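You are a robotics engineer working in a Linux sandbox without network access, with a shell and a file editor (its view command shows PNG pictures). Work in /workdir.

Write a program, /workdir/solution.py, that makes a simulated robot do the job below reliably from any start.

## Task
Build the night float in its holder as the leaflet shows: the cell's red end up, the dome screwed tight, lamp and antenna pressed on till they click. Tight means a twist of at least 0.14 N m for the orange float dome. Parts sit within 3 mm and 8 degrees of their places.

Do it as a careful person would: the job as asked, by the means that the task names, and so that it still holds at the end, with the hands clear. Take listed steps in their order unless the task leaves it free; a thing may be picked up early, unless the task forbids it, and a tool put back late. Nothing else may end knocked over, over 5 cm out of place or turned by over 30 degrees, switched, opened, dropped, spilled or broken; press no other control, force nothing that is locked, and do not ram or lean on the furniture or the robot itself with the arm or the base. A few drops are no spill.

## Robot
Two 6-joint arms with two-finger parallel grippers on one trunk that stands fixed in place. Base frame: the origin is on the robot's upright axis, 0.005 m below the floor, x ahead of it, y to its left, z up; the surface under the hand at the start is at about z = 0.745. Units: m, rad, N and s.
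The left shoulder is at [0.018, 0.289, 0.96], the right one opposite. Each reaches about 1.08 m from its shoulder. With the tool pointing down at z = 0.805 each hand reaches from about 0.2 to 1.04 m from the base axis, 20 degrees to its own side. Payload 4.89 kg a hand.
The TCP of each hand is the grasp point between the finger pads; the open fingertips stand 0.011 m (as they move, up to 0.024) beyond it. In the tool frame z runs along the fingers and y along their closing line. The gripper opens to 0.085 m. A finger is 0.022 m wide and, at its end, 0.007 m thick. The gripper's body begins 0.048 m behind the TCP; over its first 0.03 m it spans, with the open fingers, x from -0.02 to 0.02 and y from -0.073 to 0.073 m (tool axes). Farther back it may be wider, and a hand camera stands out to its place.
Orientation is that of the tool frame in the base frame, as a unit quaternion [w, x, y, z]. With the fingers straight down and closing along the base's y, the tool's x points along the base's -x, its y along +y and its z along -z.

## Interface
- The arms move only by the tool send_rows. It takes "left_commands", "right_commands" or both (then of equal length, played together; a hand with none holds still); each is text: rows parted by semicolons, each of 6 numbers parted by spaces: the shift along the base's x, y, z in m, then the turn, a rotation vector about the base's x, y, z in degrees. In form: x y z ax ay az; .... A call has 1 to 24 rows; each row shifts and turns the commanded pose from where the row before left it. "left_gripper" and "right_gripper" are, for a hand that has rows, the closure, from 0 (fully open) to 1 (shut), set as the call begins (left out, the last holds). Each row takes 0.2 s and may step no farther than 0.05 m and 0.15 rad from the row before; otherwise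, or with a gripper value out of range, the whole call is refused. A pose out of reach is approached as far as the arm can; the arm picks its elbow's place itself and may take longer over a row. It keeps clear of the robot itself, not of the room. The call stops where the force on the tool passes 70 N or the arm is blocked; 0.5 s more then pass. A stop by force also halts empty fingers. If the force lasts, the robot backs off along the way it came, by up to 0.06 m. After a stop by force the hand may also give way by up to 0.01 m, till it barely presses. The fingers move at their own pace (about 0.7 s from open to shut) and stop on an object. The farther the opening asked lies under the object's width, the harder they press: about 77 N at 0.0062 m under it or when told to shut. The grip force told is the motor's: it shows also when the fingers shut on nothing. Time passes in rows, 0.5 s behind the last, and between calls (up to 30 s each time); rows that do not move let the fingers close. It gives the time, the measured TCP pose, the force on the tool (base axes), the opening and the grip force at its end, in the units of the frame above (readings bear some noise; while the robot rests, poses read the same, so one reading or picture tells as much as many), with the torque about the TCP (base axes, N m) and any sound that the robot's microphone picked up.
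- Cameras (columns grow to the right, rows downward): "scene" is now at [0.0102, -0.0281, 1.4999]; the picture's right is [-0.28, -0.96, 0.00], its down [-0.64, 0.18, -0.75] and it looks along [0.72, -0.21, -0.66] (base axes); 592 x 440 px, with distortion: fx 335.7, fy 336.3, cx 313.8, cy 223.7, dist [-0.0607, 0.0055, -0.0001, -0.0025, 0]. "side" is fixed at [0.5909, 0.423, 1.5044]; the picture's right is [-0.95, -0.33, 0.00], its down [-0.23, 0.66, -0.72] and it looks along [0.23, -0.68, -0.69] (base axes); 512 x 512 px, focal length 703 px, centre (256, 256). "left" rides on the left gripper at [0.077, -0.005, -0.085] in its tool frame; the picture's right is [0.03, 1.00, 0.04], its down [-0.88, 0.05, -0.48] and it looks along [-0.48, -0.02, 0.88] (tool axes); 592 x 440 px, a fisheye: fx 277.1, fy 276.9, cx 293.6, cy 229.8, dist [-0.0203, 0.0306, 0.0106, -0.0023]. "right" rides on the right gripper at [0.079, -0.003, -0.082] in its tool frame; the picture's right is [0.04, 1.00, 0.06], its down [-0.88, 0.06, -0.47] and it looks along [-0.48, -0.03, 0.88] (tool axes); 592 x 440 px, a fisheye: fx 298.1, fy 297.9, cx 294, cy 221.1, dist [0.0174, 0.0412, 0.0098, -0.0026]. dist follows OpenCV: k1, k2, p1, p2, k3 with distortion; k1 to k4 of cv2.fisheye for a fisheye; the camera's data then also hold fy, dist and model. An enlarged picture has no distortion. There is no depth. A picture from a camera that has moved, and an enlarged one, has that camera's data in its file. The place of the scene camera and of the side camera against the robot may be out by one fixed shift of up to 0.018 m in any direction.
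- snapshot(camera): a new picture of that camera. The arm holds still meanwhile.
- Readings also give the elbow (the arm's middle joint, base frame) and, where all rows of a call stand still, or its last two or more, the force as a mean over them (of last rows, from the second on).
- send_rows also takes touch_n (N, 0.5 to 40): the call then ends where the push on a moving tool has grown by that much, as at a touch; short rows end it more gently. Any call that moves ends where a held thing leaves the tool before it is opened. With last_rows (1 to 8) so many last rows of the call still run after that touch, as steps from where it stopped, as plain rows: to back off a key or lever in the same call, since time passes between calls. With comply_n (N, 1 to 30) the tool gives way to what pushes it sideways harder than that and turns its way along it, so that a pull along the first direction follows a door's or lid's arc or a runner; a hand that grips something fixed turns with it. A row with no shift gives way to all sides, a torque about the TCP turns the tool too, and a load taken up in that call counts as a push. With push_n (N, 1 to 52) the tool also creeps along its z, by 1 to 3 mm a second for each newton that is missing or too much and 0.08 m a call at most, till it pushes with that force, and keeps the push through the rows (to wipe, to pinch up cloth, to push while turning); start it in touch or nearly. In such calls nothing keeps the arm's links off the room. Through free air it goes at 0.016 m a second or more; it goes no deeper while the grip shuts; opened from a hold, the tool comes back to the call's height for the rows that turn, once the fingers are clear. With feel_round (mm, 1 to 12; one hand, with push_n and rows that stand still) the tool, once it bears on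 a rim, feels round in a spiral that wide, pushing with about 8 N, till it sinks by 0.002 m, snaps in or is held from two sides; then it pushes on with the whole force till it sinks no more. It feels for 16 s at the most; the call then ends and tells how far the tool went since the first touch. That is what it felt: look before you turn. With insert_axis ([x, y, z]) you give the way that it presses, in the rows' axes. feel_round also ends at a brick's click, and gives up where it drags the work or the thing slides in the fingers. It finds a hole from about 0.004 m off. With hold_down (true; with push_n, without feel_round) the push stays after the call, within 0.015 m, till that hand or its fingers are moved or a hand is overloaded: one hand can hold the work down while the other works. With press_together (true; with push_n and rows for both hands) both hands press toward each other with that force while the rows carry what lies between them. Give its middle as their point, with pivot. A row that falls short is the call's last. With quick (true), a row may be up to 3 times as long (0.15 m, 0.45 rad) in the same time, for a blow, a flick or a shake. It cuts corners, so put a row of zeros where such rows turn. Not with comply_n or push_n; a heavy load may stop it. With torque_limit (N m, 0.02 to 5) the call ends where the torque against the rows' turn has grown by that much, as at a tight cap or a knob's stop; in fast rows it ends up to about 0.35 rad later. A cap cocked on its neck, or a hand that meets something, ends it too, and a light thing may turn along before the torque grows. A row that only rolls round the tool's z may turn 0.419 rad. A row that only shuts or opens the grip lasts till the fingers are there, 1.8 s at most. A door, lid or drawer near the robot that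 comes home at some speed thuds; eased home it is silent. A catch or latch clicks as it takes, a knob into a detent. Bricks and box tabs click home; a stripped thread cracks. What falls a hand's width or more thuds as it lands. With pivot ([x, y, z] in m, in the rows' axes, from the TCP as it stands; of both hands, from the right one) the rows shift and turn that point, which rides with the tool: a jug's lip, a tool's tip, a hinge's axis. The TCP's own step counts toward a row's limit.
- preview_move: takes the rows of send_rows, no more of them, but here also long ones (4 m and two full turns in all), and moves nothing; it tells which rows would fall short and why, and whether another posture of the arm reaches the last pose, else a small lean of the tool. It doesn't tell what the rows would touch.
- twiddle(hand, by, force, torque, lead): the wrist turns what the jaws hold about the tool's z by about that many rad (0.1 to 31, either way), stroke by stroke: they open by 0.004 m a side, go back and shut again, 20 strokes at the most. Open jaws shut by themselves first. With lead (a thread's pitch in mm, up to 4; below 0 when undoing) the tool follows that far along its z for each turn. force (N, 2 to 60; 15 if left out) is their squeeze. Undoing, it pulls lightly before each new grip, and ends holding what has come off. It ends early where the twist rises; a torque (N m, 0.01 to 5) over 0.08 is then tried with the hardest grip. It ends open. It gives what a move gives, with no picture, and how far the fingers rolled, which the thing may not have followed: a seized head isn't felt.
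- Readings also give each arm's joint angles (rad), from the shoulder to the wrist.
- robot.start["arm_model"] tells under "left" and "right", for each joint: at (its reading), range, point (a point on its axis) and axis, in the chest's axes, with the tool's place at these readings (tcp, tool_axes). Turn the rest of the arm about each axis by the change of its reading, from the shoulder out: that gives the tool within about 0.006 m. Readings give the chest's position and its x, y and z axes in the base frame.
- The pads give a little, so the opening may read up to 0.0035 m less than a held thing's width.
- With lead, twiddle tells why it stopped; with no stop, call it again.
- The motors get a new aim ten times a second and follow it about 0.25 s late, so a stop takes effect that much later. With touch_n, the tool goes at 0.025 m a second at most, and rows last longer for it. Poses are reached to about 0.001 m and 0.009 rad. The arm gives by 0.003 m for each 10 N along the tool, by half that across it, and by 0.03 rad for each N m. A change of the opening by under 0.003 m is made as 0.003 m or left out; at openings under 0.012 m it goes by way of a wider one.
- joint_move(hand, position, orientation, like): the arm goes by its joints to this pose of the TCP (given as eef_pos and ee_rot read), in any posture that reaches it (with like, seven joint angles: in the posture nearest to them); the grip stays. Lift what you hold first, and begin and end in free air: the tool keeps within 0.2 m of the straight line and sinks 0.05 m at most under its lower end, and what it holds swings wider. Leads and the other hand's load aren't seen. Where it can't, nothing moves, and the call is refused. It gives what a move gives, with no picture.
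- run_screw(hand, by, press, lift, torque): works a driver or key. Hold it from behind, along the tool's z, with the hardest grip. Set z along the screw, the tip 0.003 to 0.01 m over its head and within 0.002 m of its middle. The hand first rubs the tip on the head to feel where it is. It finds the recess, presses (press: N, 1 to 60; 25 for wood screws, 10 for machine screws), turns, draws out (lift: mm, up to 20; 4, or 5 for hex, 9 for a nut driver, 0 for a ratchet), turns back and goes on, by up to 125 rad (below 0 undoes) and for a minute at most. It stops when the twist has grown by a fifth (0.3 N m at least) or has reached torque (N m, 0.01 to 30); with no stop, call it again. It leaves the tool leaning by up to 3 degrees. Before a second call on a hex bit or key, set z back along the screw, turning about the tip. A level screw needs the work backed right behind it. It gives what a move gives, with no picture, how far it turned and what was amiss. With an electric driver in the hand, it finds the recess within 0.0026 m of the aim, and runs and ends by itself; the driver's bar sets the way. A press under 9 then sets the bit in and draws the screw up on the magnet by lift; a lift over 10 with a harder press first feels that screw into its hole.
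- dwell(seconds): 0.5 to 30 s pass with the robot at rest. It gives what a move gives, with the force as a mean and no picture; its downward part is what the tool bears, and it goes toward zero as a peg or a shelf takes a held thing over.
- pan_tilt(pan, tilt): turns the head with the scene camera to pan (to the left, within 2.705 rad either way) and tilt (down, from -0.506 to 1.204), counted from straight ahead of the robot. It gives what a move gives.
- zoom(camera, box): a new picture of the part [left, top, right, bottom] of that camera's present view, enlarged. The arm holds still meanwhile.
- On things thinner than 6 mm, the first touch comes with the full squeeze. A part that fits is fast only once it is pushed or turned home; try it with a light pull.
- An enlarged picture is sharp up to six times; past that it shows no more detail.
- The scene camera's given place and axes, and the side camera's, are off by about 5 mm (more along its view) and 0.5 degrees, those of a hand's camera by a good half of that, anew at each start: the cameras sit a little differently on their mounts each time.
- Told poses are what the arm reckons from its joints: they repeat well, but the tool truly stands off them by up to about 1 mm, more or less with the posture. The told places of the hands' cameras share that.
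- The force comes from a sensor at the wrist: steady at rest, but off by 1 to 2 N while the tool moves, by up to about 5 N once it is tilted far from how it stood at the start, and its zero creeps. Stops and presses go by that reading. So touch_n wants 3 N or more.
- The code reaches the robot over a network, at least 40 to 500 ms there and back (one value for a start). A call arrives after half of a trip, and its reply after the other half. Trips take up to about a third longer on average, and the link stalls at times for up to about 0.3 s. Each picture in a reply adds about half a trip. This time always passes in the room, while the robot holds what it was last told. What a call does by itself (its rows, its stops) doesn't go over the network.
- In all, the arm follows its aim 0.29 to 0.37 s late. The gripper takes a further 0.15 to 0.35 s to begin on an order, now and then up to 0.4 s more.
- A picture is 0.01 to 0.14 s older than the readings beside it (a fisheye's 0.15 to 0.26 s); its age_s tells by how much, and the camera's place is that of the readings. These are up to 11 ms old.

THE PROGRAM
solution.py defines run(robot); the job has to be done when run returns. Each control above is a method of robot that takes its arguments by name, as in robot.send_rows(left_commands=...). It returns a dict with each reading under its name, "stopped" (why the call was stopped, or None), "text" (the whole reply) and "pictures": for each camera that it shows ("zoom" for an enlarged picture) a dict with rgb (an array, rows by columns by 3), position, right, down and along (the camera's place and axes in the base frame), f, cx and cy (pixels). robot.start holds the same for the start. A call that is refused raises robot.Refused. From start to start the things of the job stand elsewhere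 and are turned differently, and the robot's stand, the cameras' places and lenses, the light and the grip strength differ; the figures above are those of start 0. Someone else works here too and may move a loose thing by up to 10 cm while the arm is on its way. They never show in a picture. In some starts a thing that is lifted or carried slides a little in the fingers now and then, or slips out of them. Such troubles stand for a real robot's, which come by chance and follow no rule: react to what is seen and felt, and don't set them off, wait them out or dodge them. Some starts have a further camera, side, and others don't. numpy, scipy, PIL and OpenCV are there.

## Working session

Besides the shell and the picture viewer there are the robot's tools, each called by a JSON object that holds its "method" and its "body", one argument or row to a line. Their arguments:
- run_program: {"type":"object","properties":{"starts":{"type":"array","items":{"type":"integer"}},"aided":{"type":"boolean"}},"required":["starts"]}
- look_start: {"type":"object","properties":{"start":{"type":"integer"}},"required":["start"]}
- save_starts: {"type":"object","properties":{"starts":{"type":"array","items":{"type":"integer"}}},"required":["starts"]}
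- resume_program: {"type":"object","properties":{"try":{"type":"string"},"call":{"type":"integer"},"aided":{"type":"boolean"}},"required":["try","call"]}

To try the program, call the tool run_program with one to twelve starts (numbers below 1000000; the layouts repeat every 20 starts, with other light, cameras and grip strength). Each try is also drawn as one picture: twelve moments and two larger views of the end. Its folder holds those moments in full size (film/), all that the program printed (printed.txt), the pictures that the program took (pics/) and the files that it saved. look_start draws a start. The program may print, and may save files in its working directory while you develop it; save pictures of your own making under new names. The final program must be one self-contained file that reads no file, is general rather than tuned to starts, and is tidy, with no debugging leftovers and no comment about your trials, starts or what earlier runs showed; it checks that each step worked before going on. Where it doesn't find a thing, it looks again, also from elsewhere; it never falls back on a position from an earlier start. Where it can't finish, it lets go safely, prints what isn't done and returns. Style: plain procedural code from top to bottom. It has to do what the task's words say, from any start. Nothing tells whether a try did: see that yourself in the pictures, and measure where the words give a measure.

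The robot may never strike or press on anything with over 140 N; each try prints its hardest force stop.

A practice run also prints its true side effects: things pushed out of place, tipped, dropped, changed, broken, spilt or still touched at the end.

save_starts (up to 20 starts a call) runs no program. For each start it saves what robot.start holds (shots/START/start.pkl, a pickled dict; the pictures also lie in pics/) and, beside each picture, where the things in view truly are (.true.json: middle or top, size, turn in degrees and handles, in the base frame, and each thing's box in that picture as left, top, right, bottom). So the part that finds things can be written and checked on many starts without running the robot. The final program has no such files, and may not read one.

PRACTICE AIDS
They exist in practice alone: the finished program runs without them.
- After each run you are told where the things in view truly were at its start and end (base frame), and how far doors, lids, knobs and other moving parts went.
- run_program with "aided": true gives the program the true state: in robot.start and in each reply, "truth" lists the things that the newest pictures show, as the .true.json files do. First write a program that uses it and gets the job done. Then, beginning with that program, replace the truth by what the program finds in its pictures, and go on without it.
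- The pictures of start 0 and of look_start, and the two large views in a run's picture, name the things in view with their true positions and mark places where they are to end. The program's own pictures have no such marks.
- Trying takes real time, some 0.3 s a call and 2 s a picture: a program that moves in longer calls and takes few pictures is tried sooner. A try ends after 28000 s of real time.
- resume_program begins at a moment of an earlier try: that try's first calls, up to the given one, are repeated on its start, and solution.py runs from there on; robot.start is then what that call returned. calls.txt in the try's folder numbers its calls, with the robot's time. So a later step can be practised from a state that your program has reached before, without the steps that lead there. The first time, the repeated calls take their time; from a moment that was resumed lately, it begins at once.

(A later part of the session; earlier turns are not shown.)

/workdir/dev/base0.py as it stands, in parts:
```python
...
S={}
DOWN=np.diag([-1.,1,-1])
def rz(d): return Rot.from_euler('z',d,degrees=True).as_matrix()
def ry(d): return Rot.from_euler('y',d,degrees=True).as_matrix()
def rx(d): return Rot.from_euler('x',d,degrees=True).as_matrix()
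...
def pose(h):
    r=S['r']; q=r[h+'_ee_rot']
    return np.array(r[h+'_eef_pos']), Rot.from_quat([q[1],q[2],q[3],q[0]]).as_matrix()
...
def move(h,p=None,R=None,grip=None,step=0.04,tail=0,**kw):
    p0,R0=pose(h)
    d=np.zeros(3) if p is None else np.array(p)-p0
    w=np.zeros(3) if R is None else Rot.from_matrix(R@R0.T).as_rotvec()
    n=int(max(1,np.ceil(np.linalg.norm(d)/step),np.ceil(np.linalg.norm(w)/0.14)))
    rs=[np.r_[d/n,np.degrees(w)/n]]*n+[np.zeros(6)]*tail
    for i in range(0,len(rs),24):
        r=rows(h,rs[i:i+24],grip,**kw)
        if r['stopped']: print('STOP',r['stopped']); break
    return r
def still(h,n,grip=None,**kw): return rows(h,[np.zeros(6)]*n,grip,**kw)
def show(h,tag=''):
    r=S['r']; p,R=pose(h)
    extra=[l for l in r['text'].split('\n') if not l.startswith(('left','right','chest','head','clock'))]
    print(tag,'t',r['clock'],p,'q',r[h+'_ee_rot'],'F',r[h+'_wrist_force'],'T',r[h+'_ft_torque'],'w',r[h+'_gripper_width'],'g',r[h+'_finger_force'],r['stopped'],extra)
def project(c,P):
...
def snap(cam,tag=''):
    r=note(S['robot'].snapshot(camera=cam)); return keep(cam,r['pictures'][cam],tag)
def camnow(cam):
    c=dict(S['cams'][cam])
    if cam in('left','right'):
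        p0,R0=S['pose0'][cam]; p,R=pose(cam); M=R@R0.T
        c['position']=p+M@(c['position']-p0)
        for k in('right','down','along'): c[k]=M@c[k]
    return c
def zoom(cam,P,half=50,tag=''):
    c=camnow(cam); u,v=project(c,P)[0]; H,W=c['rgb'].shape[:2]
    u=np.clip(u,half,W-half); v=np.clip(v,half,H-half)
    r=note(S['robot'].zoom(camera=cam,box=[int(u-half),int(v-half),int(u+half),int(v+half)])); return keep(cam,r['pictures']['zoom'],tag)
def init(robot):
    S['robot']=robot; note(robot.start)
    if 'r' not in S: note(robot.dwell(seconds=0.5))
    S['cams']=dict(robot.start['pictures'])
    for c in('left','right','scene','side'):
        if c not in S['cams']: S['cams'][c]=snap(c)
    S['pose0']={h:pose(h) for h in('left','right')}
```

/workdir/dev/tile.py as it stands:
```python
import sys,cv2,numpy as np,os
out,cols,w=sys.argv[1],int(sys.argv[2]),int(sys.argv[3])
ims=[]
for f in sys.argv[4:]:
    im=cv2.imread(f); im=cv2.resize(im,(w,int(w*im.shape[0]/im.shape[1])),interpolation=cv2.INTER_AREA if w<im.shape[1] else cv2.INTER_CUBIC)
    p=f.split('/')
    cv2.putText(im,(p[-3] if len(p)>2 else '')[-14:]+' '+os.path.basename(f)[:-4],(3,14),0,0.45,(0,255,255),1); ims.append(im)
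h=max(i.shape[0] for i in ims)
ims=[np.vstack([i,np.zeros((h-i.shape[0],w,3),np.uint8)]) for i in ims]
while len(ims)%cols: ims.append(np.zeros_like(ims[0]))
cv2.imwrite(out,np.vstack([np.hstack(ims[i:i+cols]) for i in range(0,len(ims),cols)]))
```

{"method": "run_program", "body": {
  "starts": [0],
  "aided": true
}}

```text
start 0: the program ran to its end; ended at 38 s after 37 calls; force stops 0; side effects: none; picture: runs/004_start0/film.png
truly, at the start (base frame, m): brass ballast middle [0.815, 0.02, 0.766], turned -100.0 degrees; blue cell middle [0.828, -0.145, 0.773], turned 79.0 degrees; green lamp insert middle [0.702, -0.41, 0.755], turned -46.0 degrees; orange float dome middle [0.827, -0.199, 0.785], turned 51.0 degrees; lime antenna middle [0.731, -0.327, 0.788], turned -153.0 degrees; black float hull middle [0.77, -0.141, 0.806], turned -95.0 degrees
truly, at the end (base frame, m): brass ballast middle [0.815, 0.02, 0.766], turned -100.0 degrees; blue cell middle [0.828, -0.145, 0.773], turned 79.0 degrees; green lamp insert middle [0.702, -0.41, 0.755], turned -46.0 degrees; orange float dome middle [0.827, -0.199, 0.785], turned 51.0 degrees; lime antenna middle [0.731, -0.327, 0.788], turned -153.0 degrees; black float hull middle [0.77, -0.141, 0.806], turned -95.0 degrees; night float kit board middle [0.77, -0.141, 0.765], turned -95.0 degrees; night float leaflet middle [1.023, -0.204, 0.868], turned -103.0 degrees
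0.9756]), 'right': array([-0.9973, -0.0406, -0.0622]), 'down': array([-0.0651,  0.8806,  0.4693]), 'along': array([ 0.0357,  0.472 , -0.8808])}
{'position': array([ 0.7718, -0.2184,  0.9756]), 'right': array([-0.9973, -0.0407, -0.0623]), 'down': array([-0.0651,  0.8806,  0.4693]), 'along': array([ 0.0357,  0.472 , -0.8808]), 'f': 1714.1, 'cx': 223.4, 'cy': 170.2, 'age_s': 0.196, 'cam': 'right', 'tag': ''}
at t 18.6 [ 0.7699 -0.1409  0.8931] q [-0.001, 0.382, 0.924, 0.001] F [0.2, -0.8, -0.2] T [0.11, 0.01, 0.01] w 0.0852 g 0.1 None []
still t 19.7 [ 0.7699 -0.1409  0.8933] q [0.0, 0.38, 0.925, 0.001] F [0.1, -0.6, 0.3] T [0.08, 0.01, 0.01] w 0.0852 g 0.2 None []
{'position': array([ 0.713 , -0.0875,  0.9756]), 'right': array([ 0.6728,  0.7376, -0.0579]), 'down': array([ 0.6694, -0.5735,  0.4723]), 'along': array([ 0.3152, -0.3564, -0.8796])}
{'position': array([ 0.713 , -0.0875,  0.9756]), 'right': array([ 0.6728,  0.7376, -0.0579]), 'down': array([ 0.6694, -0.5735,  0.4723]), 'along': array([ 0.3152, -0.3564, -0.8796]), 'f': 1714.1, 'cx': 223.4, 'cy': 170.2, 'age_s': 0.195, 'cam': 'right', 'tag': ''}
at t 21.9 [ 0.7697 -0.1406  0.892 ] q [0.0, 0.645, 0.764, 0.001] F [0.2, -0.3, 0.2] T [0.04, 0.0, -0.01] w 0.0852 g 0.0 None []
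still t 23.0 [ 0.7698 -0.1406  0.8921] q [0.0, 0.644, 0.765, 0.001] F [0.0, -0.4, 0.2] T [0.06, -0.01, -0.01] w 0.0852 g 0.1 None []
{'position': array([ 0.7548, -0.0646,  0.9746]), 'right': array([ 0.9758,  0.2105, -0.0582]), 'down': array([ 0.2127, -0.8558,  0.4716]), 'along': array([ 0.0494, -0.4726, -0.8799])}
{'position': array([ 0.7548, -0.0646,  0.9746]), 'right': array([ 0.9758,  0.2105, -0.0582]), 'down': array([ 0.2127, -0.8558,  0.4716]), 'along': array([ 0.0494, -0.4726, -0.8799]), 'f': 1714.1, 'cx': 223.4, 'cy': 158.4, 'age_s': 0.183, 'cam': 'right', 'tag': ''}
g0.25 t 28.5 [ 0.7703 -0.1404  0.8933] q [0.0, 0.001, 1.0, -0.002] F [-0.1, 0.0, 0.3] T [0.01, -0.02, 0.0] w 0.0644 g 0.0 None []
g0.50 t 30.8 [ 0.7703 -0.1404  0.8934] q [0.0, 0.001, 1.0, -0.002] F [-0.1, -0.2, -0.1] T [0.04, -0.02, -0.01] w 0.0423 g 0.1 None []
g0.75 t 33.0 [ 0.7703 -0.1404  0.8933] q [0.0, 0.001, 1.0, -0.002] F [-0.5, 0.6, -0.5] T [-0.07, -0.07, 0.0] w 0.0213 g 0.0 None []
g0.85 t 35.1 [ 0.7703 -0.1404  0.8934] q [0.0, 0.001, 1.0, -0.002] F [0.0, 0.0, -0.1] T [0.01, 0.0, 0.0] w 0.0133 g 0.1 None []
g1.00 t 37.2 [ 0.7703 -0.1404  0.8934] q [0.0, 0.001, 1.0, -0.002] F [0.1, 0.1, 0.0] T [-0.01, 0.0, 0.0] w 0.0 g 57.5 None []
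every row is in reach
```

```bash
cd /workdir; ls runs/004_start0 runs/004_start0/pics | head -80; head -c 2500 runs/004_start0/printed.txt; cd runs/004_start0/pics; python3 ../../../dev/tile.py ../../../view/t.png 3 592 001_right.png 002_zoom.png 011_zoom.png 012_zoom.png 014_right.png 016_right.png 017_right.png 018_zoom.png 019_zoom.png
```

```text
runs/004_start0:
calls.txt
film
film.png
p000.pkl
p001.pkl
p002.pkl
p003.pkl
p004.pkl
p005.pkl
p006.pkl
p007.pkl
p008.pkl
p009.pkl
p010.pkl
p011.pkl
p012.pkl
p013.pkl
p014.pkl
p015.pkl
p016.pkl
p017.pkl
p018.pkl
pics
printed.txt
solution.py

runs/004_start0/pics:
000_left.json
000_left.png
000_right.json
000_right.png
000_scene.json
000_scene.png
000_side.json
000_side.png
005_right.json
005_right.png
006_zoom.json
006_zoom.png
010_right.json
010_right.png
011_zoom.json
011_zoom.png
014_right.json
014_right.png
015_zoom.json
015_zoom.png
019_right.json
019_right.png
020_zoom.json
020_zoom.png
023_right.json
023_right.png
024_zoom.json
024_zoom.png
027_zoom.json
027_zoom.png
028_zoom.json
028_zoom.png
030_right.json
030_right.png
032_right.json
032_right.png
035_right.json
035_right.png
037_right.json
037_right.png
039_right.json
039_right.png
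040_zoom.json
040_zoom.png
041_zoom.json
041_zoom.png
l t 1.5 [0.5493 0.2501 1.1002] q [0.0, 0.0, 1.0, -0.002] F [-0.1, -0.4, 0.4] T [0.07, -0.01, -0.02] w 0.0852 g 0.0 None []
at t 5.0 [ 0.7697 -0.1416  0.8939] q [0.001, 0.0, 1.0, 0.0] F [0.1, -0.3, -0.1] T [0.06, -0.01, -0.01] w 0.0852 g 0.1 None []
still t 7.0 [ 0.7701 -0.1408  0.8931] q [0.001, 0.0, 1.0, 0.0] F [-0.1, -0.5, 0.5] T [0.07, -0.02, -0.01] w 0.0852 g 0.1 None []
{'position': array([ 0.692 , -0.1426,  0.9752]), 'right': array([-0.0413,  0.9973, -0.0603]), 'down': array([0.8776, 0.065 , 0.4748]), 'along': array([ 0.4775, -0.0333, -0.878 ])}
{'position': array([ 0.692 , -0.1426,  0.9752]), 'right': array([-0.0413,  0.9973, -0.0603]), 'down': array([0.8776, 0.065 , 0.4748]), 'along': array([ 0.4774, -0.0333, -0.878 ]), 'f': 1716.4, 'cx': 223.7, 'cy': 176.2, 'age_s': 0.185, 'cam': 'right', 'tag': ''}
at t 9.4 [ 0.7701 -0.1408  0.8932] q [0.001, -0.383, 0.924, 0.0] F [-0.4, -0.2, -0.1] T [0.02, -0.07, -0.01] w 0.0852 g 0.1 None []
still t 10.6 [ 0.7701 -0.1408  0.8932] q [0.001, -0.382, 0.924, 0.0] F [-0.2, -0.2, -0.2] T [0.03, -0.05, -0.01] w 0.0852 g 0.2 None []
{'position': array([ 0.7163, -0.197 ,  0.9752]), 'right': array([-0.7323,  0.6782, -0.0605]), 'down': array([0.5765, 0.6649, 0.4749]), 'along': array([ 0.3623,  0.313 , -0.878 ])}
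{'position': array([ 0.7163, -0.197 ,  0.9752]), 'right': array([-0.7323,  0.6782, -0.0605]), 'down': array([0.5765, 0.6649, 0.4749]), 'along': array([ 0.3623,  0.313 , -0.878 ]), 'f': 1716.4, 'cx': 223.7, 'cy': 176.2, 'age_s': 0.186, 'cam': 'right', 'tag': ''}
at t 12.9 [ 0.7699 -0.1411  0.8931] q [-0.001, -0.707, 0.708, -0.002] F [0.0, 0.0, 0.0] T [-0.02, -0.01, 0.0] w 0.0852 g 0.0 None []
still t 14.0 [ 0.7699 -0.1412  0.8931] q [0.001, 0.707, -0.707, 0.002] F [0.2, -0.1, 0.2] T [-0.01, 0.02, 0.0] w 0.0852 g 0.1 None []
{'position': array([ 0.7718, -0.2184,  0.9756]), 'right': array([-0.9973, -0.0406, -0.0622]), 'down': array([-0.0651,  0.8806,  0.4693]), 'along': array([ 0.0357,  0.472 , -0.8808])}
{'position': array([ 0.7718, -0.2184,  0.9756]), 'right': array([-0.9973, -0.0407, -0.0623]), 'down': array([-0.0651,  0.8806,  0.4693]), 'along': array([ 0.0357,  0.472 , -0.8808]), 'f': 1714.1, 'cx': 223.4, 'cy': 170.2, 'age_s': 0.196, 'cam': 'right', 'tag': ''}
at t 18.6 [ 0.7699 -0.1409  0.8931] q [-0.001, 0.382, 0.924, 0.001] F [0.2, -0.8, -0.2] T [0.11, 0.01, 0.01] w 0.0852 g 0.1 None []
still t 19.7 [ 0.7699 -0.1409  0.8933] q [0.0, 0.38, 0.925, 0.001] F [0.1, -0.6, 0.3] T [0.08, 0.01, 0.01] w 0.0852 g 0.2 N[ WARN:0@0.008] global loadsave.cpp:275 findDecoder imread_('001_right.png'): can't open/read file: check file path/integrity
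Traceback (most recent call last):
  File "/workdir/runs/004_start0/pics/../../../dev/tile.py", line 5, in <module>
    im=cv2.imread(f); im=cv2.resize(im,(w,int(w*im.shape[0]/im.shape[1])),interpolation=cv2.INTER_AREA if w<im.shape[1] else cv2.INTER_CUBIC)
                                                ^^^^^^^^
AttributeError: 'NoneType' object has no attribute 'shape'
```

View /workdir/view/t.png

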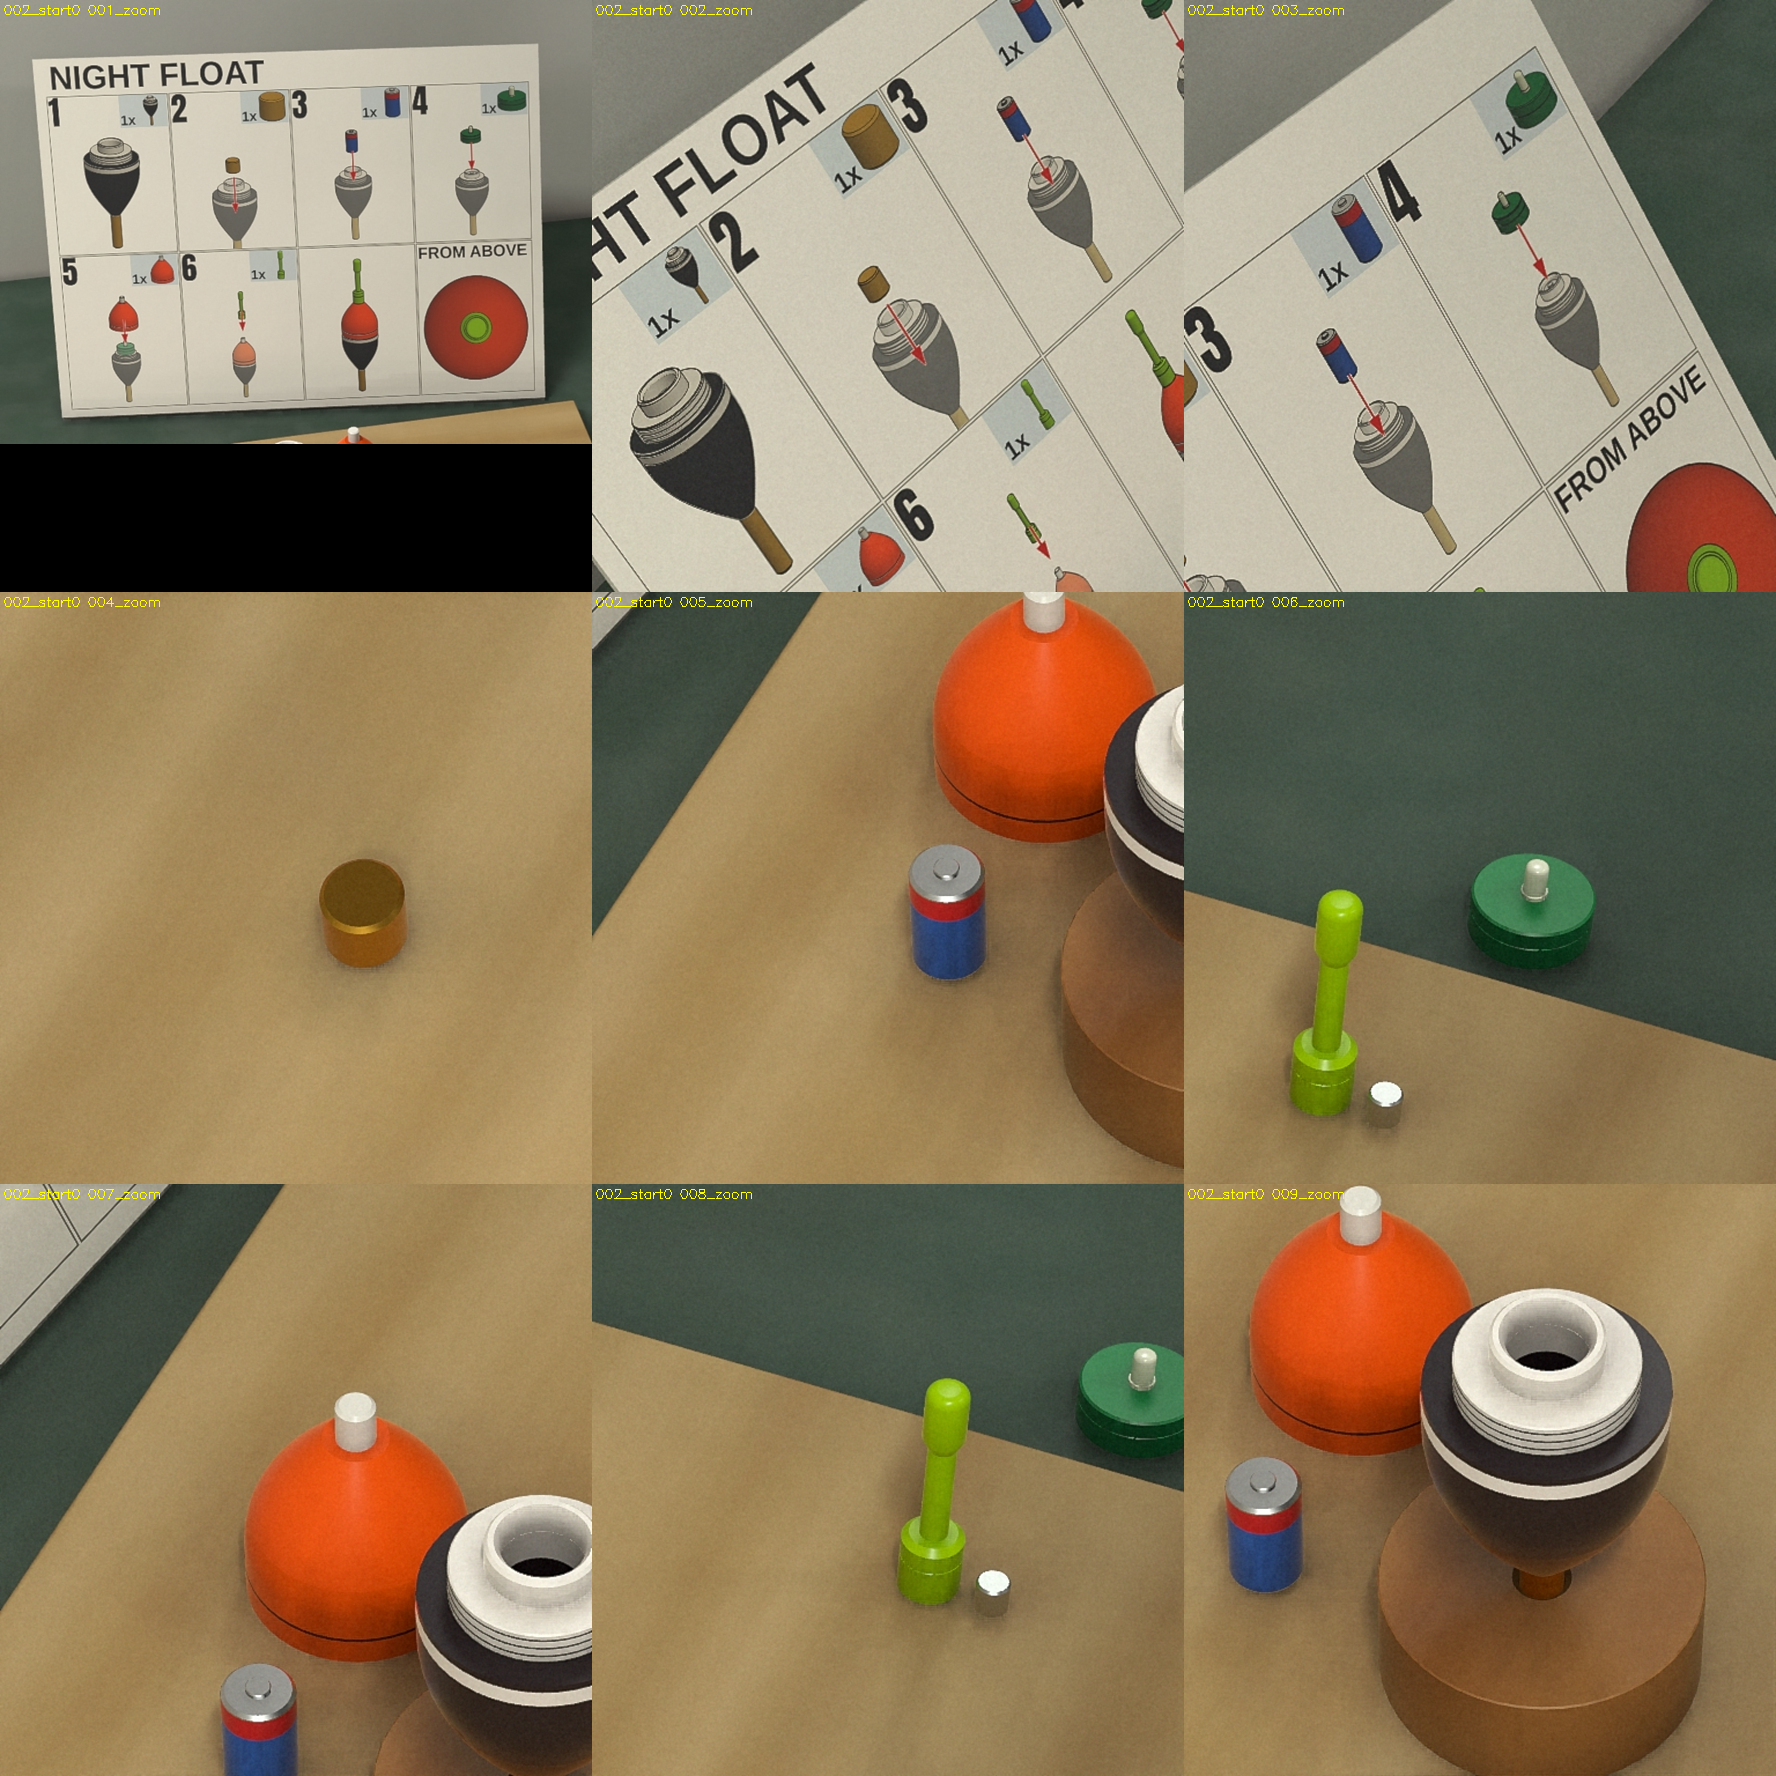

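```bash
cd /workdir/runs/004_start0/pics; python3 ../../../dev/tile.py ../../../view/t.png 3 520 005_right.png 006_zoom.png 015_zoom.png 027_zoom.png 028_zoom.png 037_right.png 039_right.png 040_zoom.png 041_zoom.png
```

```text
(no output)
```

View /workdir/view/t.png

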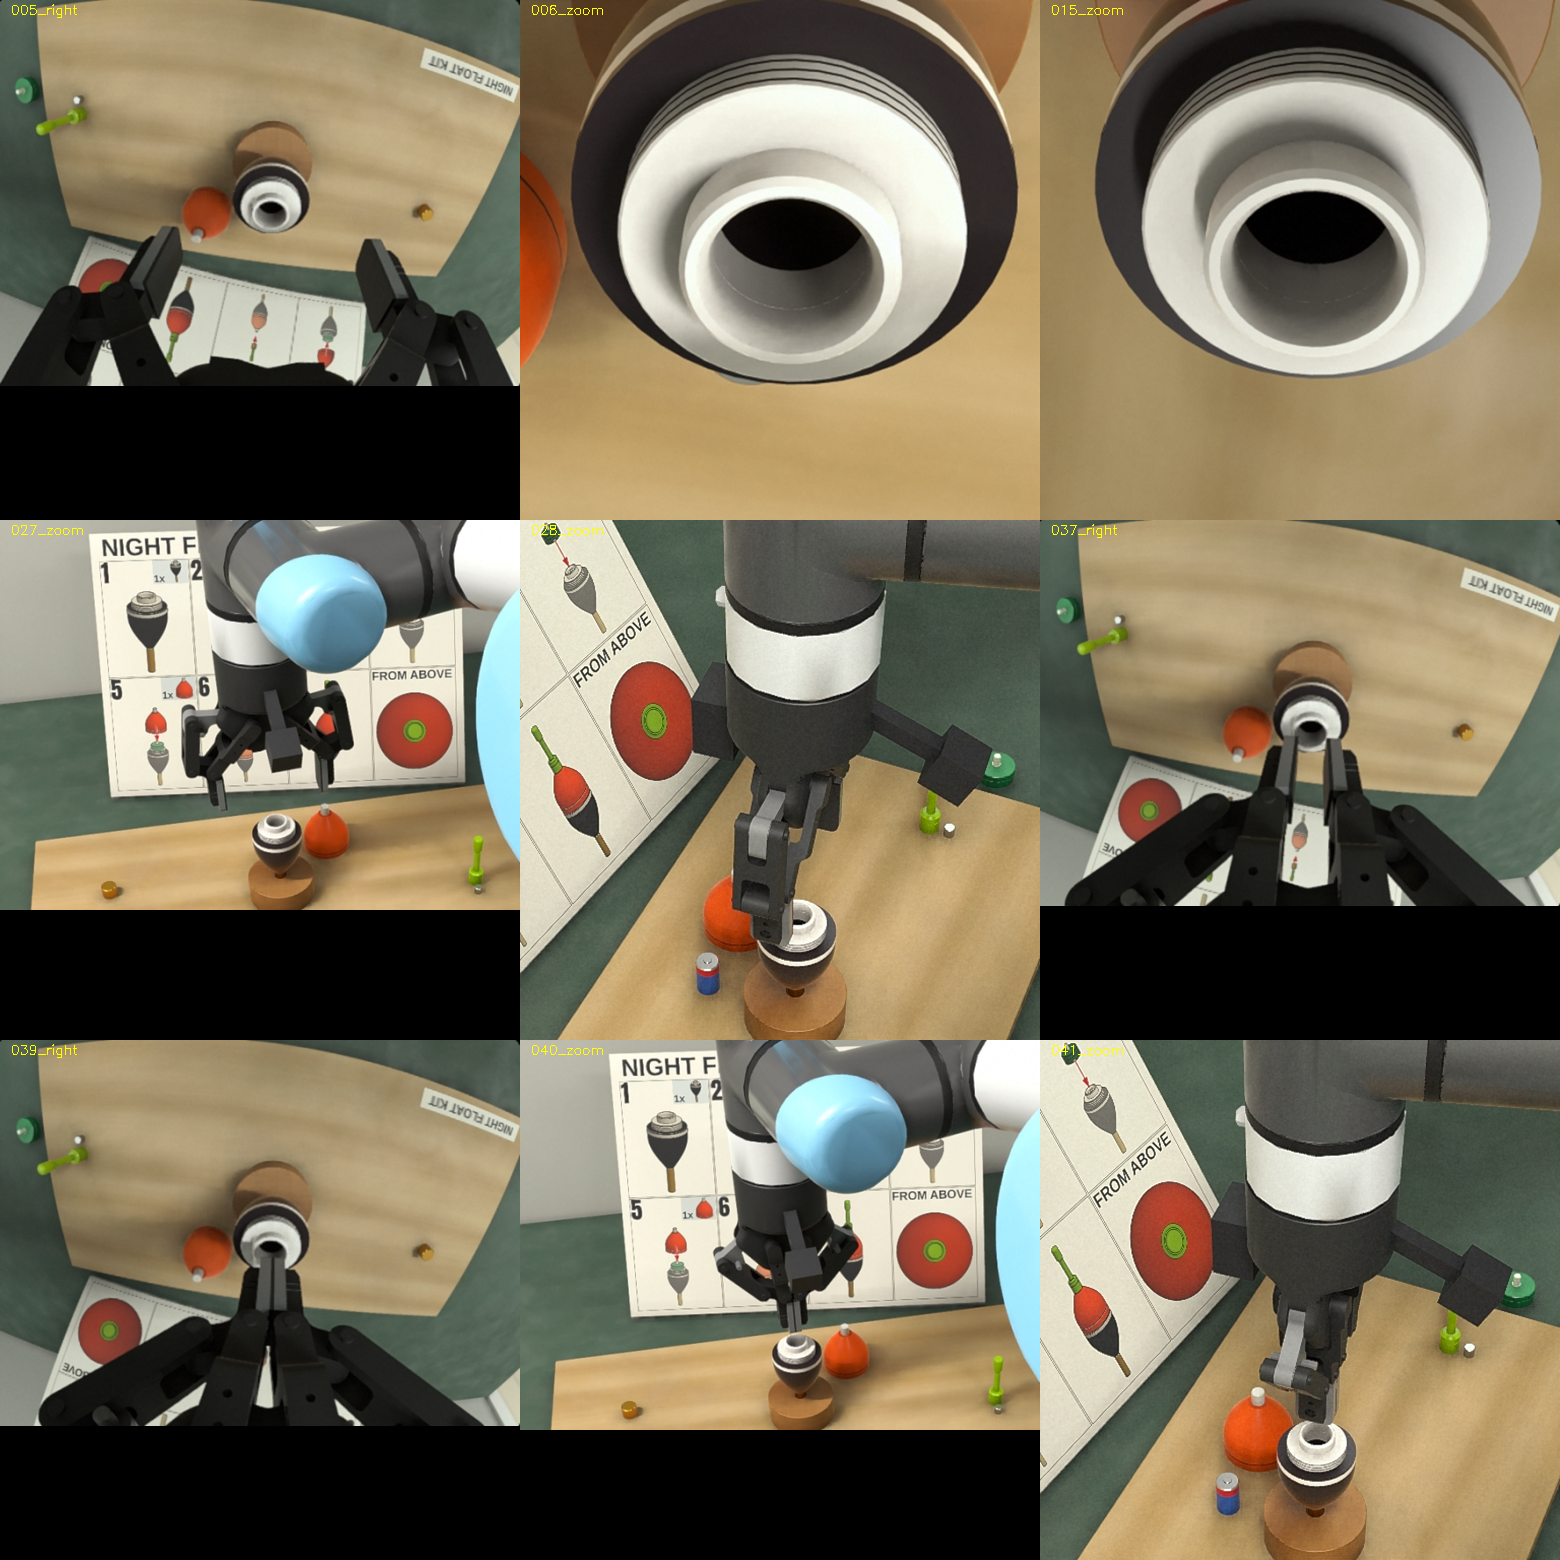

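```bash
cd /workdir; cat >> dev/base0.py <<'E'
def tip(w): return 0.011+np.sqrt(0.057**2-(w/2-0.0055)**2)-0.0436
def G(w): return float(np.clip(1-w/0.085,0,1))
def settle(h,p,R,grip=None):
    move(h,p,R,grip,tail=1); move(h,p,R,tail=1)
E
cat > dev/e2.py <<'E'
def run(robot):
    init(robot)
    T=dict(S['T']); H=np.array(T['hull']['centre']); H[2]=T['hull']['foot_top_z'][1]
    RL=rz(-90)@ry(-61.4)@DOWN
    move('left',[0.6,0.08,1.0],RL); show('left','l')
    cl=camnow('left'); V=cl['position']+cl['along']*0.2; print('V',V)
    h='right'
    for w in (0.085,0.045,0.028,0.014,0):
        move(h,[0.70,-0.22,0.80],DOWN,G(w),tail=4)
        move(h,[0.70,-0.22,0.76],DOWN,step=0.002,touch_n=4); show(h,'touch')
    move(h,[0.70,-0.22,0.92],DOWN)
    for name,yaw,w,low in(('ballast',0,0.0146,0.005),('cell',90,0.0146,0.016),('insert',90,0.028,0.002)):
        t=T[name]; p=np.array(t['centre']); p[2]=t['foot_top_z'][0]+low+tip(w); R=rz(yaw)@DOWN
        if name=='cell': R=DOWN
        move(h,[p[0],p[1],0.92],R,G(w+0.012)); settle(h,p+[0,0,0.02],R); move(h,p,R,step=0.004,touch_n=5); show(h,name+' down')
        zoom(h,t['centre'],60)
        still(h,3,G(w-0.003)); show(h,'gripped'); zoom(h,t['centre'],60)
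        move(h,[p[0],p[1],0.93],R)
        Rs=rz(-90)@DOWN
        move(h,V+[0,0,0.025],Rs,tail=2); show(h,'show'); zoom('left',V,45)
        Rs2=rx(50)@Rs
        move(h,V-Rs2[:,2]*0.025,Rs2,tail=2); zoom('left',V,45)
        q=H+[0,0,low+tip(w)]
        move(h,q+[0,0,0.06],DOWN); settle(h,q+[0,0,0.006],DOWN); zoom(h,H,60); zoom('side',H,45)
        move(h,q+[0,0,-low+0.001 if name!='insert' else -0.008],DOWN,step=0.001,touch_n=4); show(h,'in'); zoom(h,H,60)
        if name=='insert':
            for f in (10,20,30,40,50):
                still(h,5,push_n=f); show(h,'push%d'%f)
            zoom(h,H,60)
        still(h,3,G(w+0.01)); show(h,'open')
        move(h,q+[0,0,0.04],DOWN,tail=1); zoom(h,H,60); zoom('side',H,45); snap('side'); print(S['T'][name],S['T']['hull'])
E
cat dev/base0.py dev/e2.py > solution.py
```

```text
(no output)
```

{"method": "run_program", "body": {
  "starts": [0],
  "aided": true
}}

```text
start 0: the program ran to its end; ended at 160 s after 97 calls; force stops 0; side effects: none; picture: runs/005_start0/film.png
truly, at the start (base frame, m): brass ballast middle [0.815, 0.02, 0.766], turned -100.0 degrees; blue cell middle [0.828, -0.145, 0.773], turned 79.0 degrees; green lamp insert middle [0.702, -0.41, 0.755], turned -46.0 degrees; orange float dome middle [0.827, -0.199, 0.785], turned 51.0 degrees; lime antenna middle [0.731, -0.327, 0.788], turned -153.0 degrees; black float hull middle [0.77, -0.141, 0.806], turned -95.0 degrees
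truly, at the end (base frame, m): brass ballast middle [0.771, -0.141, 0.818], turned -117.0 degrees; blue cell middle [0.769, -0.14, 0.838], turned 79.0 degrees; green lamp insert middle [0.657, -0.015, 0.77], turned 67.0 degrees; orange float dome middle [0.827, -0.199, 0.785], turned 51.0 degrees; lime antenna middle [0.731, -0.327, 0.789], turned -153.0 degrees; black float hull middle [0.77, -0.141, 0.806], turned -95.0 degrees; night float kit board middle [0.77, -0.141, 0.765], turned -95.0 degrees; night float leaflet middle [1.023, -0.204, 0.868], turned -103.0 degrees
 0.1 None []
gripped t 68.7 [ 0.8283 -0.145   0.8005] q [0.001, -0.001, 1.0, -0.002] F [0.2, -0.1, 0.6] T [0.01, 0.02, 0.01] w 0.0145 g 21.1 None []
show t 74.0 [ 0.5927 -0.0089  1.    ] q [-0.001, 0.706, 0.708, 0.0] F [0.1, 0.0, -0.5] T [0.0, 0.0, 0.0] w 0.0145 g 21.4 None []
in t 88.0 [ 0.7703 -0.141   0.8783] q [0.0, 0.002, 1.0, -0.004] F [0.0, -0.2, 0.1] T [0.03, 0.0, 0.0] w 0.0145 g 21.0 None []
open t 90.0 [ 0.7703 -0.141   0.8784] q [0.0, 0.002, 1.0, -0.004] F [-0.2, -0.5, 0.1] T [0.08, -0.04, 0.0] w 0.0245 g 0.1 None []
{'name': 'blue cell', 'centre': [0.769, -0.14, 0.838], 'size': [0.015, 0.015, 0.026], 'yaw': 79.0, 'tilt': 0, 'foot_top_z': [0.825, 0.851]} {'name': 'black float hull', 'centre': [0.77, -0.141, 0.806], 'size': [0.046, 0.046, 0.093], 'yaw': -95.0, 'tilt': 0, 'foot_top_z': [0.76, 0.853]}
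insert down t 99.7 [ 0.702  -0.4109  0.771 ] q [-0.002, 0.708, -0.706, -0.001] F [-0.1, -0.3, 0.3] T [0.03, -0.04, 0.0] w 0.0405 g 0.0 None []
gripped t 101.8 [ 0.702  -0.411   0.7712] q [-0.002, 0.708, -0.706, -0.001] F [0.0, -0.4, 0.4] T [0.04, -0.02, 0.0] w 0.0281 g 20.4 None []
show t 108.1 [ 0.6442 -0.1979  0.9661] q [0.002, 0.999, 0.036, 0.0] F [0.5, -0.4, 0.1] T [0.07, 0.05, 0.0] w 0.0281 g 20.5 None []
in t 151.4 [ 0.6555 -0.0208  0.9152] q [0.194, 0.954, 0.219, 0.064] F [-0.1, -1.1, 0.0] T [0.15, -0.04, 0.04] w 0.0281 g 20.4 None []
push10 t 152.6 [ 0.6556 -0.0208  0.9153] q [0.194, 0.954, 0.219, 0.064] F [-0.4, -1.1, 0.1] T [0.14, -0.07, 0.05] w 0.0281 g 21.1 None []
push20 t 153.5 [ 0.6556 -0.0208  0.9153] q [0.194, 0.954, 0.219, 0.064] F [-0.4, -1.1, 0.3] T [0.16, -0.07, 0.06] w 0.0281 g 20.9 None []
push30 t 154.4 [ 0.6556 -0.0208  0.9153] q [0.194, 0.954, 0.219, 0.064] F [-0.1, -1.1, 0.3] T [0.16, -0.03, 0.04] w 0.0281 g 21.0 None []
push40 t 155.3 [ 0.6556 -0.0208  0.9153] q [0.194, 0.954, 0.219, 0.064] F [-0.4, -1.2, 0.2] T [0.17, -0.07, 0.06] w 0.0281 g 20.6 None []
push50 t 156.2 [ 0.6556 -0.0208  0.9153] q [0.194, 0.954, 0.219, 0.064] F [-0.6, -1.1, -0.1] T [0.14, -0.11, 0.06] w 0.0281 g 20.5 None []
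open t 158.2 [ 0.6556 -0.0208  0.9153] q [0.194, 0.954, 0.219, 0.064] F [-0.6, -1.3, 0.3] T [0.19, -0.09, 0.07] w 0.0381 g 0.0 None ['heard: thud']
{'name': 'green lamp insert', 'centre': [0.657, -0.015, 0.77], 'size': [0.028, 0.028, 0.02], 'yaw': 67.0, 'tilt': 0, 'foot_top_z': [0.76, 0.78]} {'name': 'black float hull', 'centre': [0.77, -0.141, 0.806], 'size': [0.046, 0.046, 0.093], 'yaw': -95.0, 'tilt': 0, 'foot_top_z': [0.76, 0.853]}
```

```bash
cd /workdir; head -c 2600 runs/005_start0/printed.txt; python3 dev/tile.py view/t.png 5 380 $(ls runs/005_start0/pics/*zoom.png | head -20); sed -n 50,75p runs/005_start0/calls.txt | tr '\n' ';'
```

```text
l t 3.6 [0.6001 0.0803 1.    ] q [0.363, 0.605, 0.61, -0.361] F [0.3, 2.4, -1.8] T [-0.36, 0.01, -0.01] w 0.0852 g 0.0 None []
V [ 0.5921 -0.0082  0.9748]
STOP stopped in row 17 (right hand): the force on the tool changed by as much as was asked; the commanded pose now lies on the row's line, as far along as the tool got
touch t 11.3 [ 0.7001 -0.2195  0.771 ] q [0.0, 0.0, 1.0, 0.0] F [0.4, -0.5, 0.9] T [0.08, 0.02, 0.01] w 0.0852 g 0.1 stopped in row 17 (right hand): the force on the tool changed by as much as was asked; the commanded pose now lies on the row's line, as far along as the tool got ["stopped in row 17 (right hand): the force on the tool changed by as much as was asked; the commanded pose now lies on the row's line, as far along as the tool got"]
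STOP stopped in row 12 (right hand): the force on the tool changed by as much as was asked; the commanded pose now lies on the row's line, as far along as the tool got
touch t 16.1 [ 0.6997 -0.2195  0.7819] q [0.0, 0.0, 1.0, 0.0] F [0.4, -0.3, 0.3] T [0.04, 0.04, 0.0] w 0.0452 g 0.1 stopped in row 12 (right hand): the force on the tool changed by as much as was asked; the commanded pose now lies on the row's line, as far along as the tool got ["stopped in row 12 (right hand): the force on the tool changed by as much as was asked; the commanded pose now lies on the row's line, as far along as the tool got"]
STOP stopped in row 11 (right hand): the force on the tool changed by as much as was asked; the commanded pose now lies on the row's line, as far along as the tool got
touch t 20.6 [ 0.7005 -0.22    0.7836] q [0.0, 0.0, 1.0, 0.0] F [0.3, -0.2, 0.5] T [0.03, 0.05, -0.01] w 0.0284 g 0.1 stopped in row 11 (right hand): the force on the tool changed by as much as was asked; the commanded pose now lies on the row's line, as far along as the tool got ["stopped in row 11 (right hand): the force on the tool changed by as much as was asked; the commanded pose now lies on the row's line, as far along as the tool got"]
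STOP stopped in row 11 (right hand): the force on the tool changed by as much as was asked; the commanded pose now lies on the row's line, as far along as the tool got
touch t 25.1 [ 0.6995 -0.2197  0.7845] q [0.0, 0.0, 1.0, 0.0] F [-0.1, -0.4, 0.5] T [0.05, 0.01, 0.0] w 0.0145 g 0.2 stopped in row 11 (right hand): the force on the tool changed by as much as was asked; the commanded pose now lies on the row's line, as far along as the tool got ["stopped in row 11 (right hand): the force on the tool changed by as much as was asked; the commanded pose now lies on the row's line, as far along as 50 81.6 s send_rows;51 82.7 s send_rows;52 82.8 s zoom;53 83.0 s zoom;54 88.0 s send_rows;55 88.2 s zoom;56 90.0 s send_rows;57 91.3 s send_rows;58 91.4 s zoom;59 91.7 s zoom;60 91.9 s snapshot;61 95.2 s send_rows;62 96.9 s send_rows;63 98.0 s send_rows;64 99.7 s send_rows;65 99.8 s zoom;66 101.8 s send_rows;67 102.0 s zoom;68 103.6 s send_rows;69 107.2 s send_rows;70 108.1 s send_rows;71 108.3 s zoom;72 109.3 s send_rows;73 109.4 s zoom;74 110.4 s send_rows;75 111.3 s send_rows;
```

View /workdir/view/t.png

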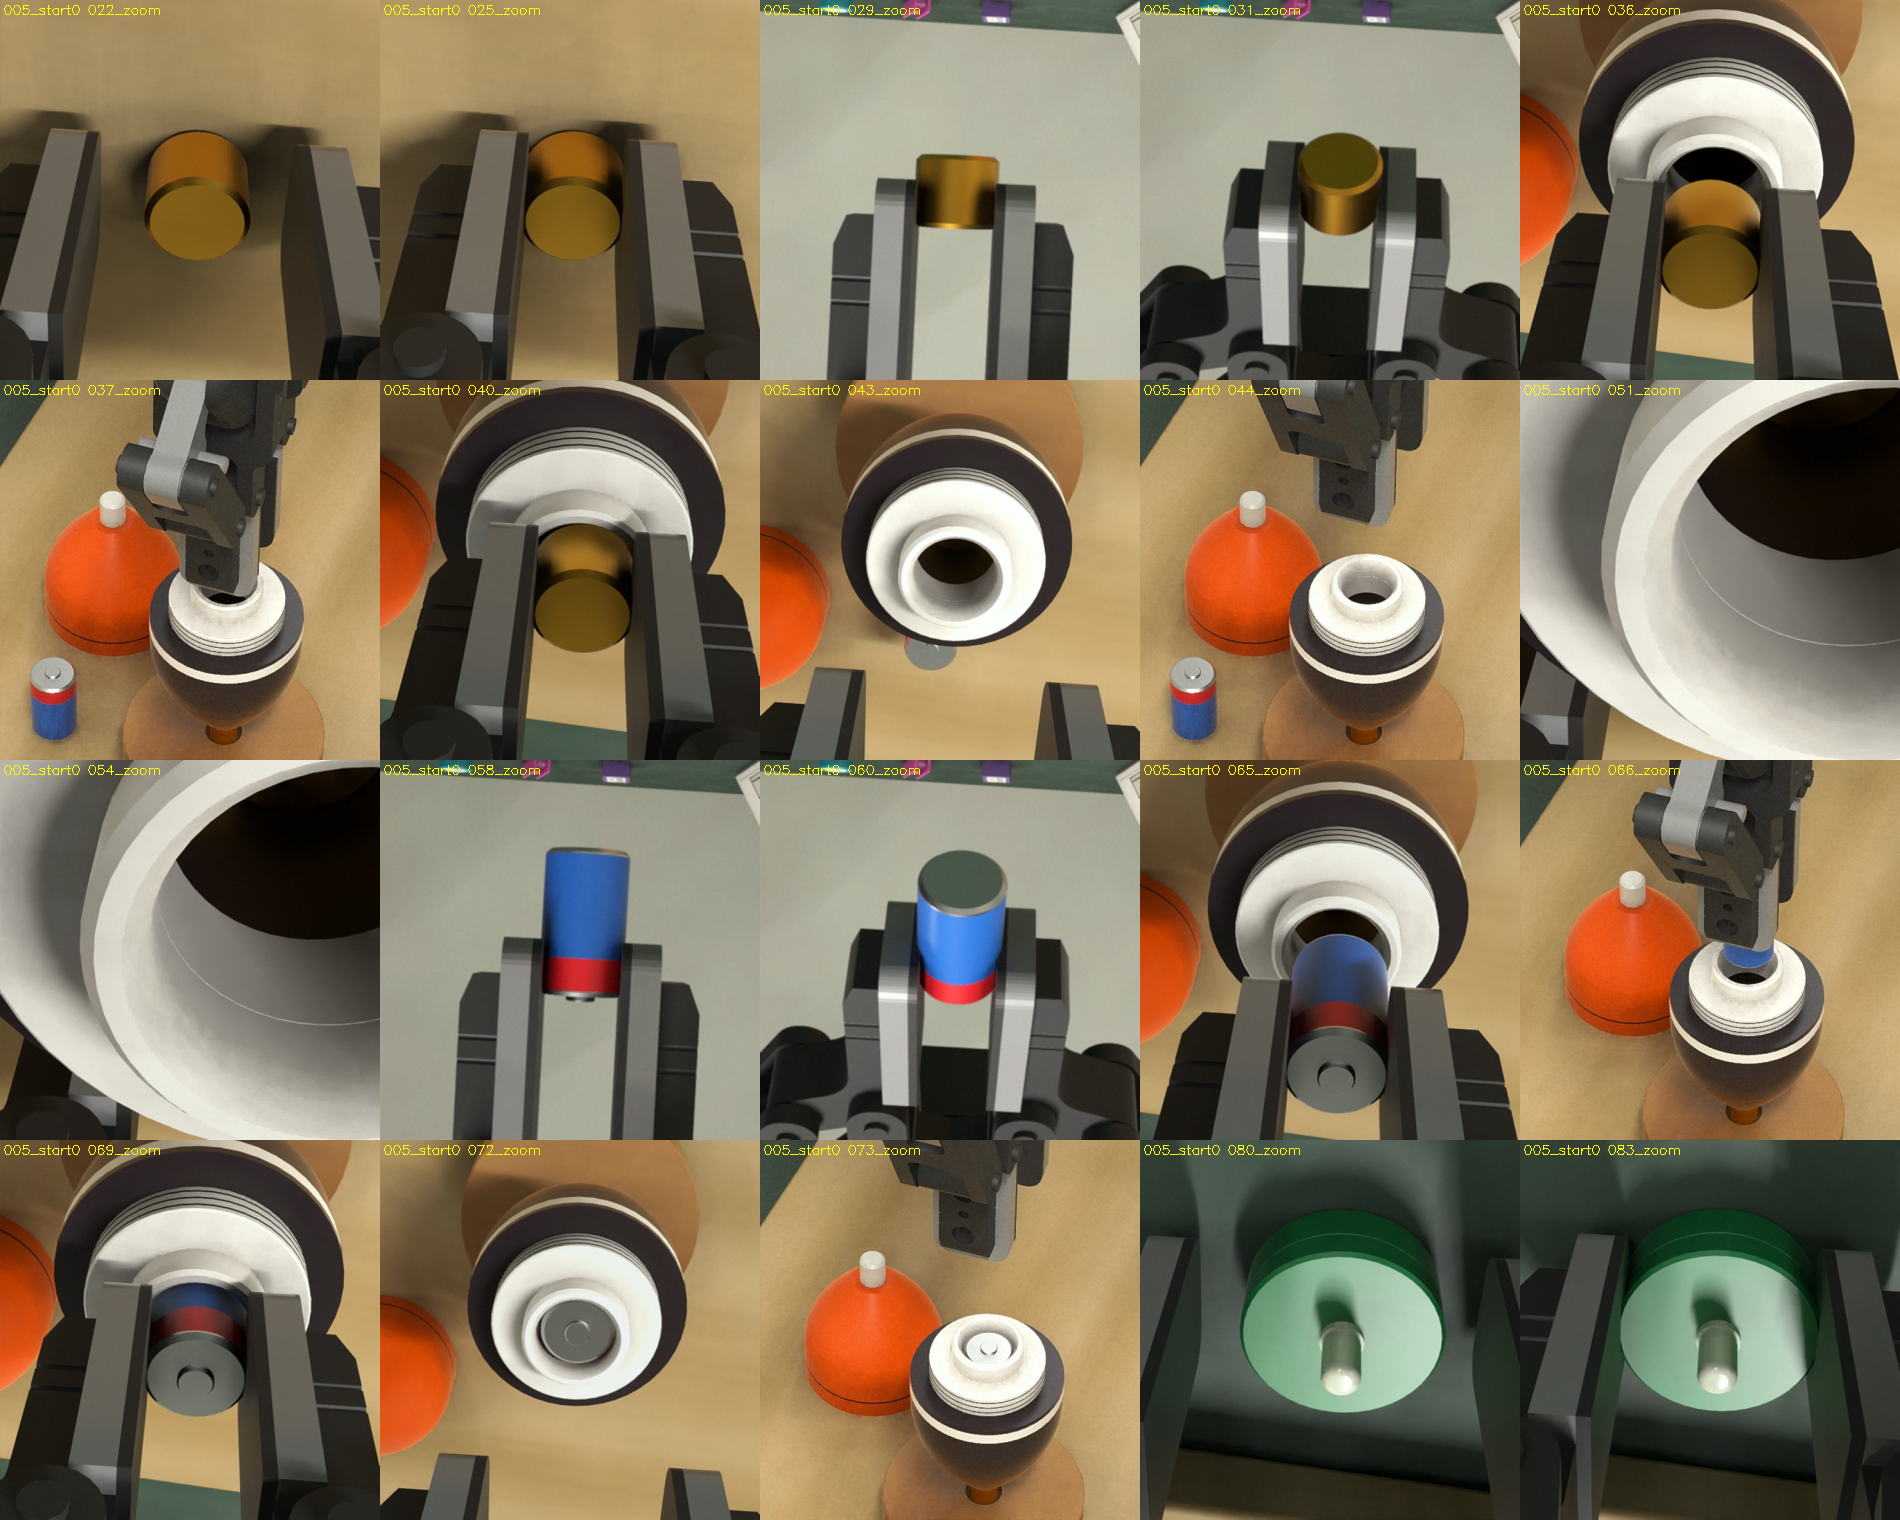

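```bash
cd /workdir; sed -i "s/,r\['stopped'\],extra)/,[e[:150] for e in extra])/; s/print('STOP',r\['stopped'\]); //" dev/base0.py
cat > dev/e3.py <<'E'
def run(robot):
    init(robot)
    T=dict(S['T']); H=np.array([0.77,-0.141,0.853])
    cl=camnow('left'); V=cl['position']+cl['along']*0.2; print('V',V)
    h='right'
    def present(half,off):
        move(h,None,DOWN)
        Rs=rz(-90)@DOWN
        move(h,V+[0,0,off],Rs,tail=2); zoom('left',V,half)
        Rs2=rx(65)@Rs
        move(h,V-Rs2[:,2]*off,Rs2,tail=2); zoom('left',V,half)
    w=0.028; low=0.002
    p,R=pose(h); move(h,[p[0],p[1],0.93],R)
    present(45,0.02)
    q=H+[0,0,low+tip(w)]
    move(h,q+[0,0,0.06],DOWN); settle(h,q+[0,0,0.006],DOWN); zoom(h,H,60); zoom('side',H,45)
    move(h,q+[0,0,-0.008],DOWN,step=0.001,touch_n=4); show(h,'in'); zoom(h,H,60)
    for f in (10,20,30,40,50):
        still(h,5,push_n=f); show(h,'push%d'%f)
    zoom(h,H,60)
    still(h,3,G(w+0.01)); show(h,'open')
    move(h,q+[0,0,0.04],DOWN,tail=1); zoom(h,H,60); zoom('side',H,45); snap('side'); print(S['T']['insert'],S['T']['hull'])
    w=0.046; low=0.003
    t=T['dome']; p=np.array(t['centre']); p[2]=t['foot_top_z'][0]+low+tip(w); R=rz(-45+90)@DOWN
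    R=DOWN
    move(h,[p[0],p[1],0.92],R,G(w+0.01)); settle(h,p+[0,0,0.06],R); move(h,p,R,step=0.004,touch_n=5); show(h,' down')
    zoom(h,t['centre'],100); zoom('side',H,80)
    still(h,3,G(w-0.005)); show(h,'gripped'); zoom(h,t['centre'],100)
    move(h,[p[0],p[1],0.95],R)
    present(50,0.0)
    q=H+[0,0,low+tip(w)]
    move(h,q+[0,0,0.06],DOWN); settle(h,q+[0,0,0.02],DOWN); zoom(h,H,100)
    move(h,q+[0,0,-0.02],DOWN,step=0.002,touch_n=4); show(h,'in'); zoom(h,H,100); zoom('side',H,45)
    print(S['T']['dome'],S['T']['hull'])
E
cat dev/base0.py dev/e3.py > solution.py
```

```text
(no output)
```

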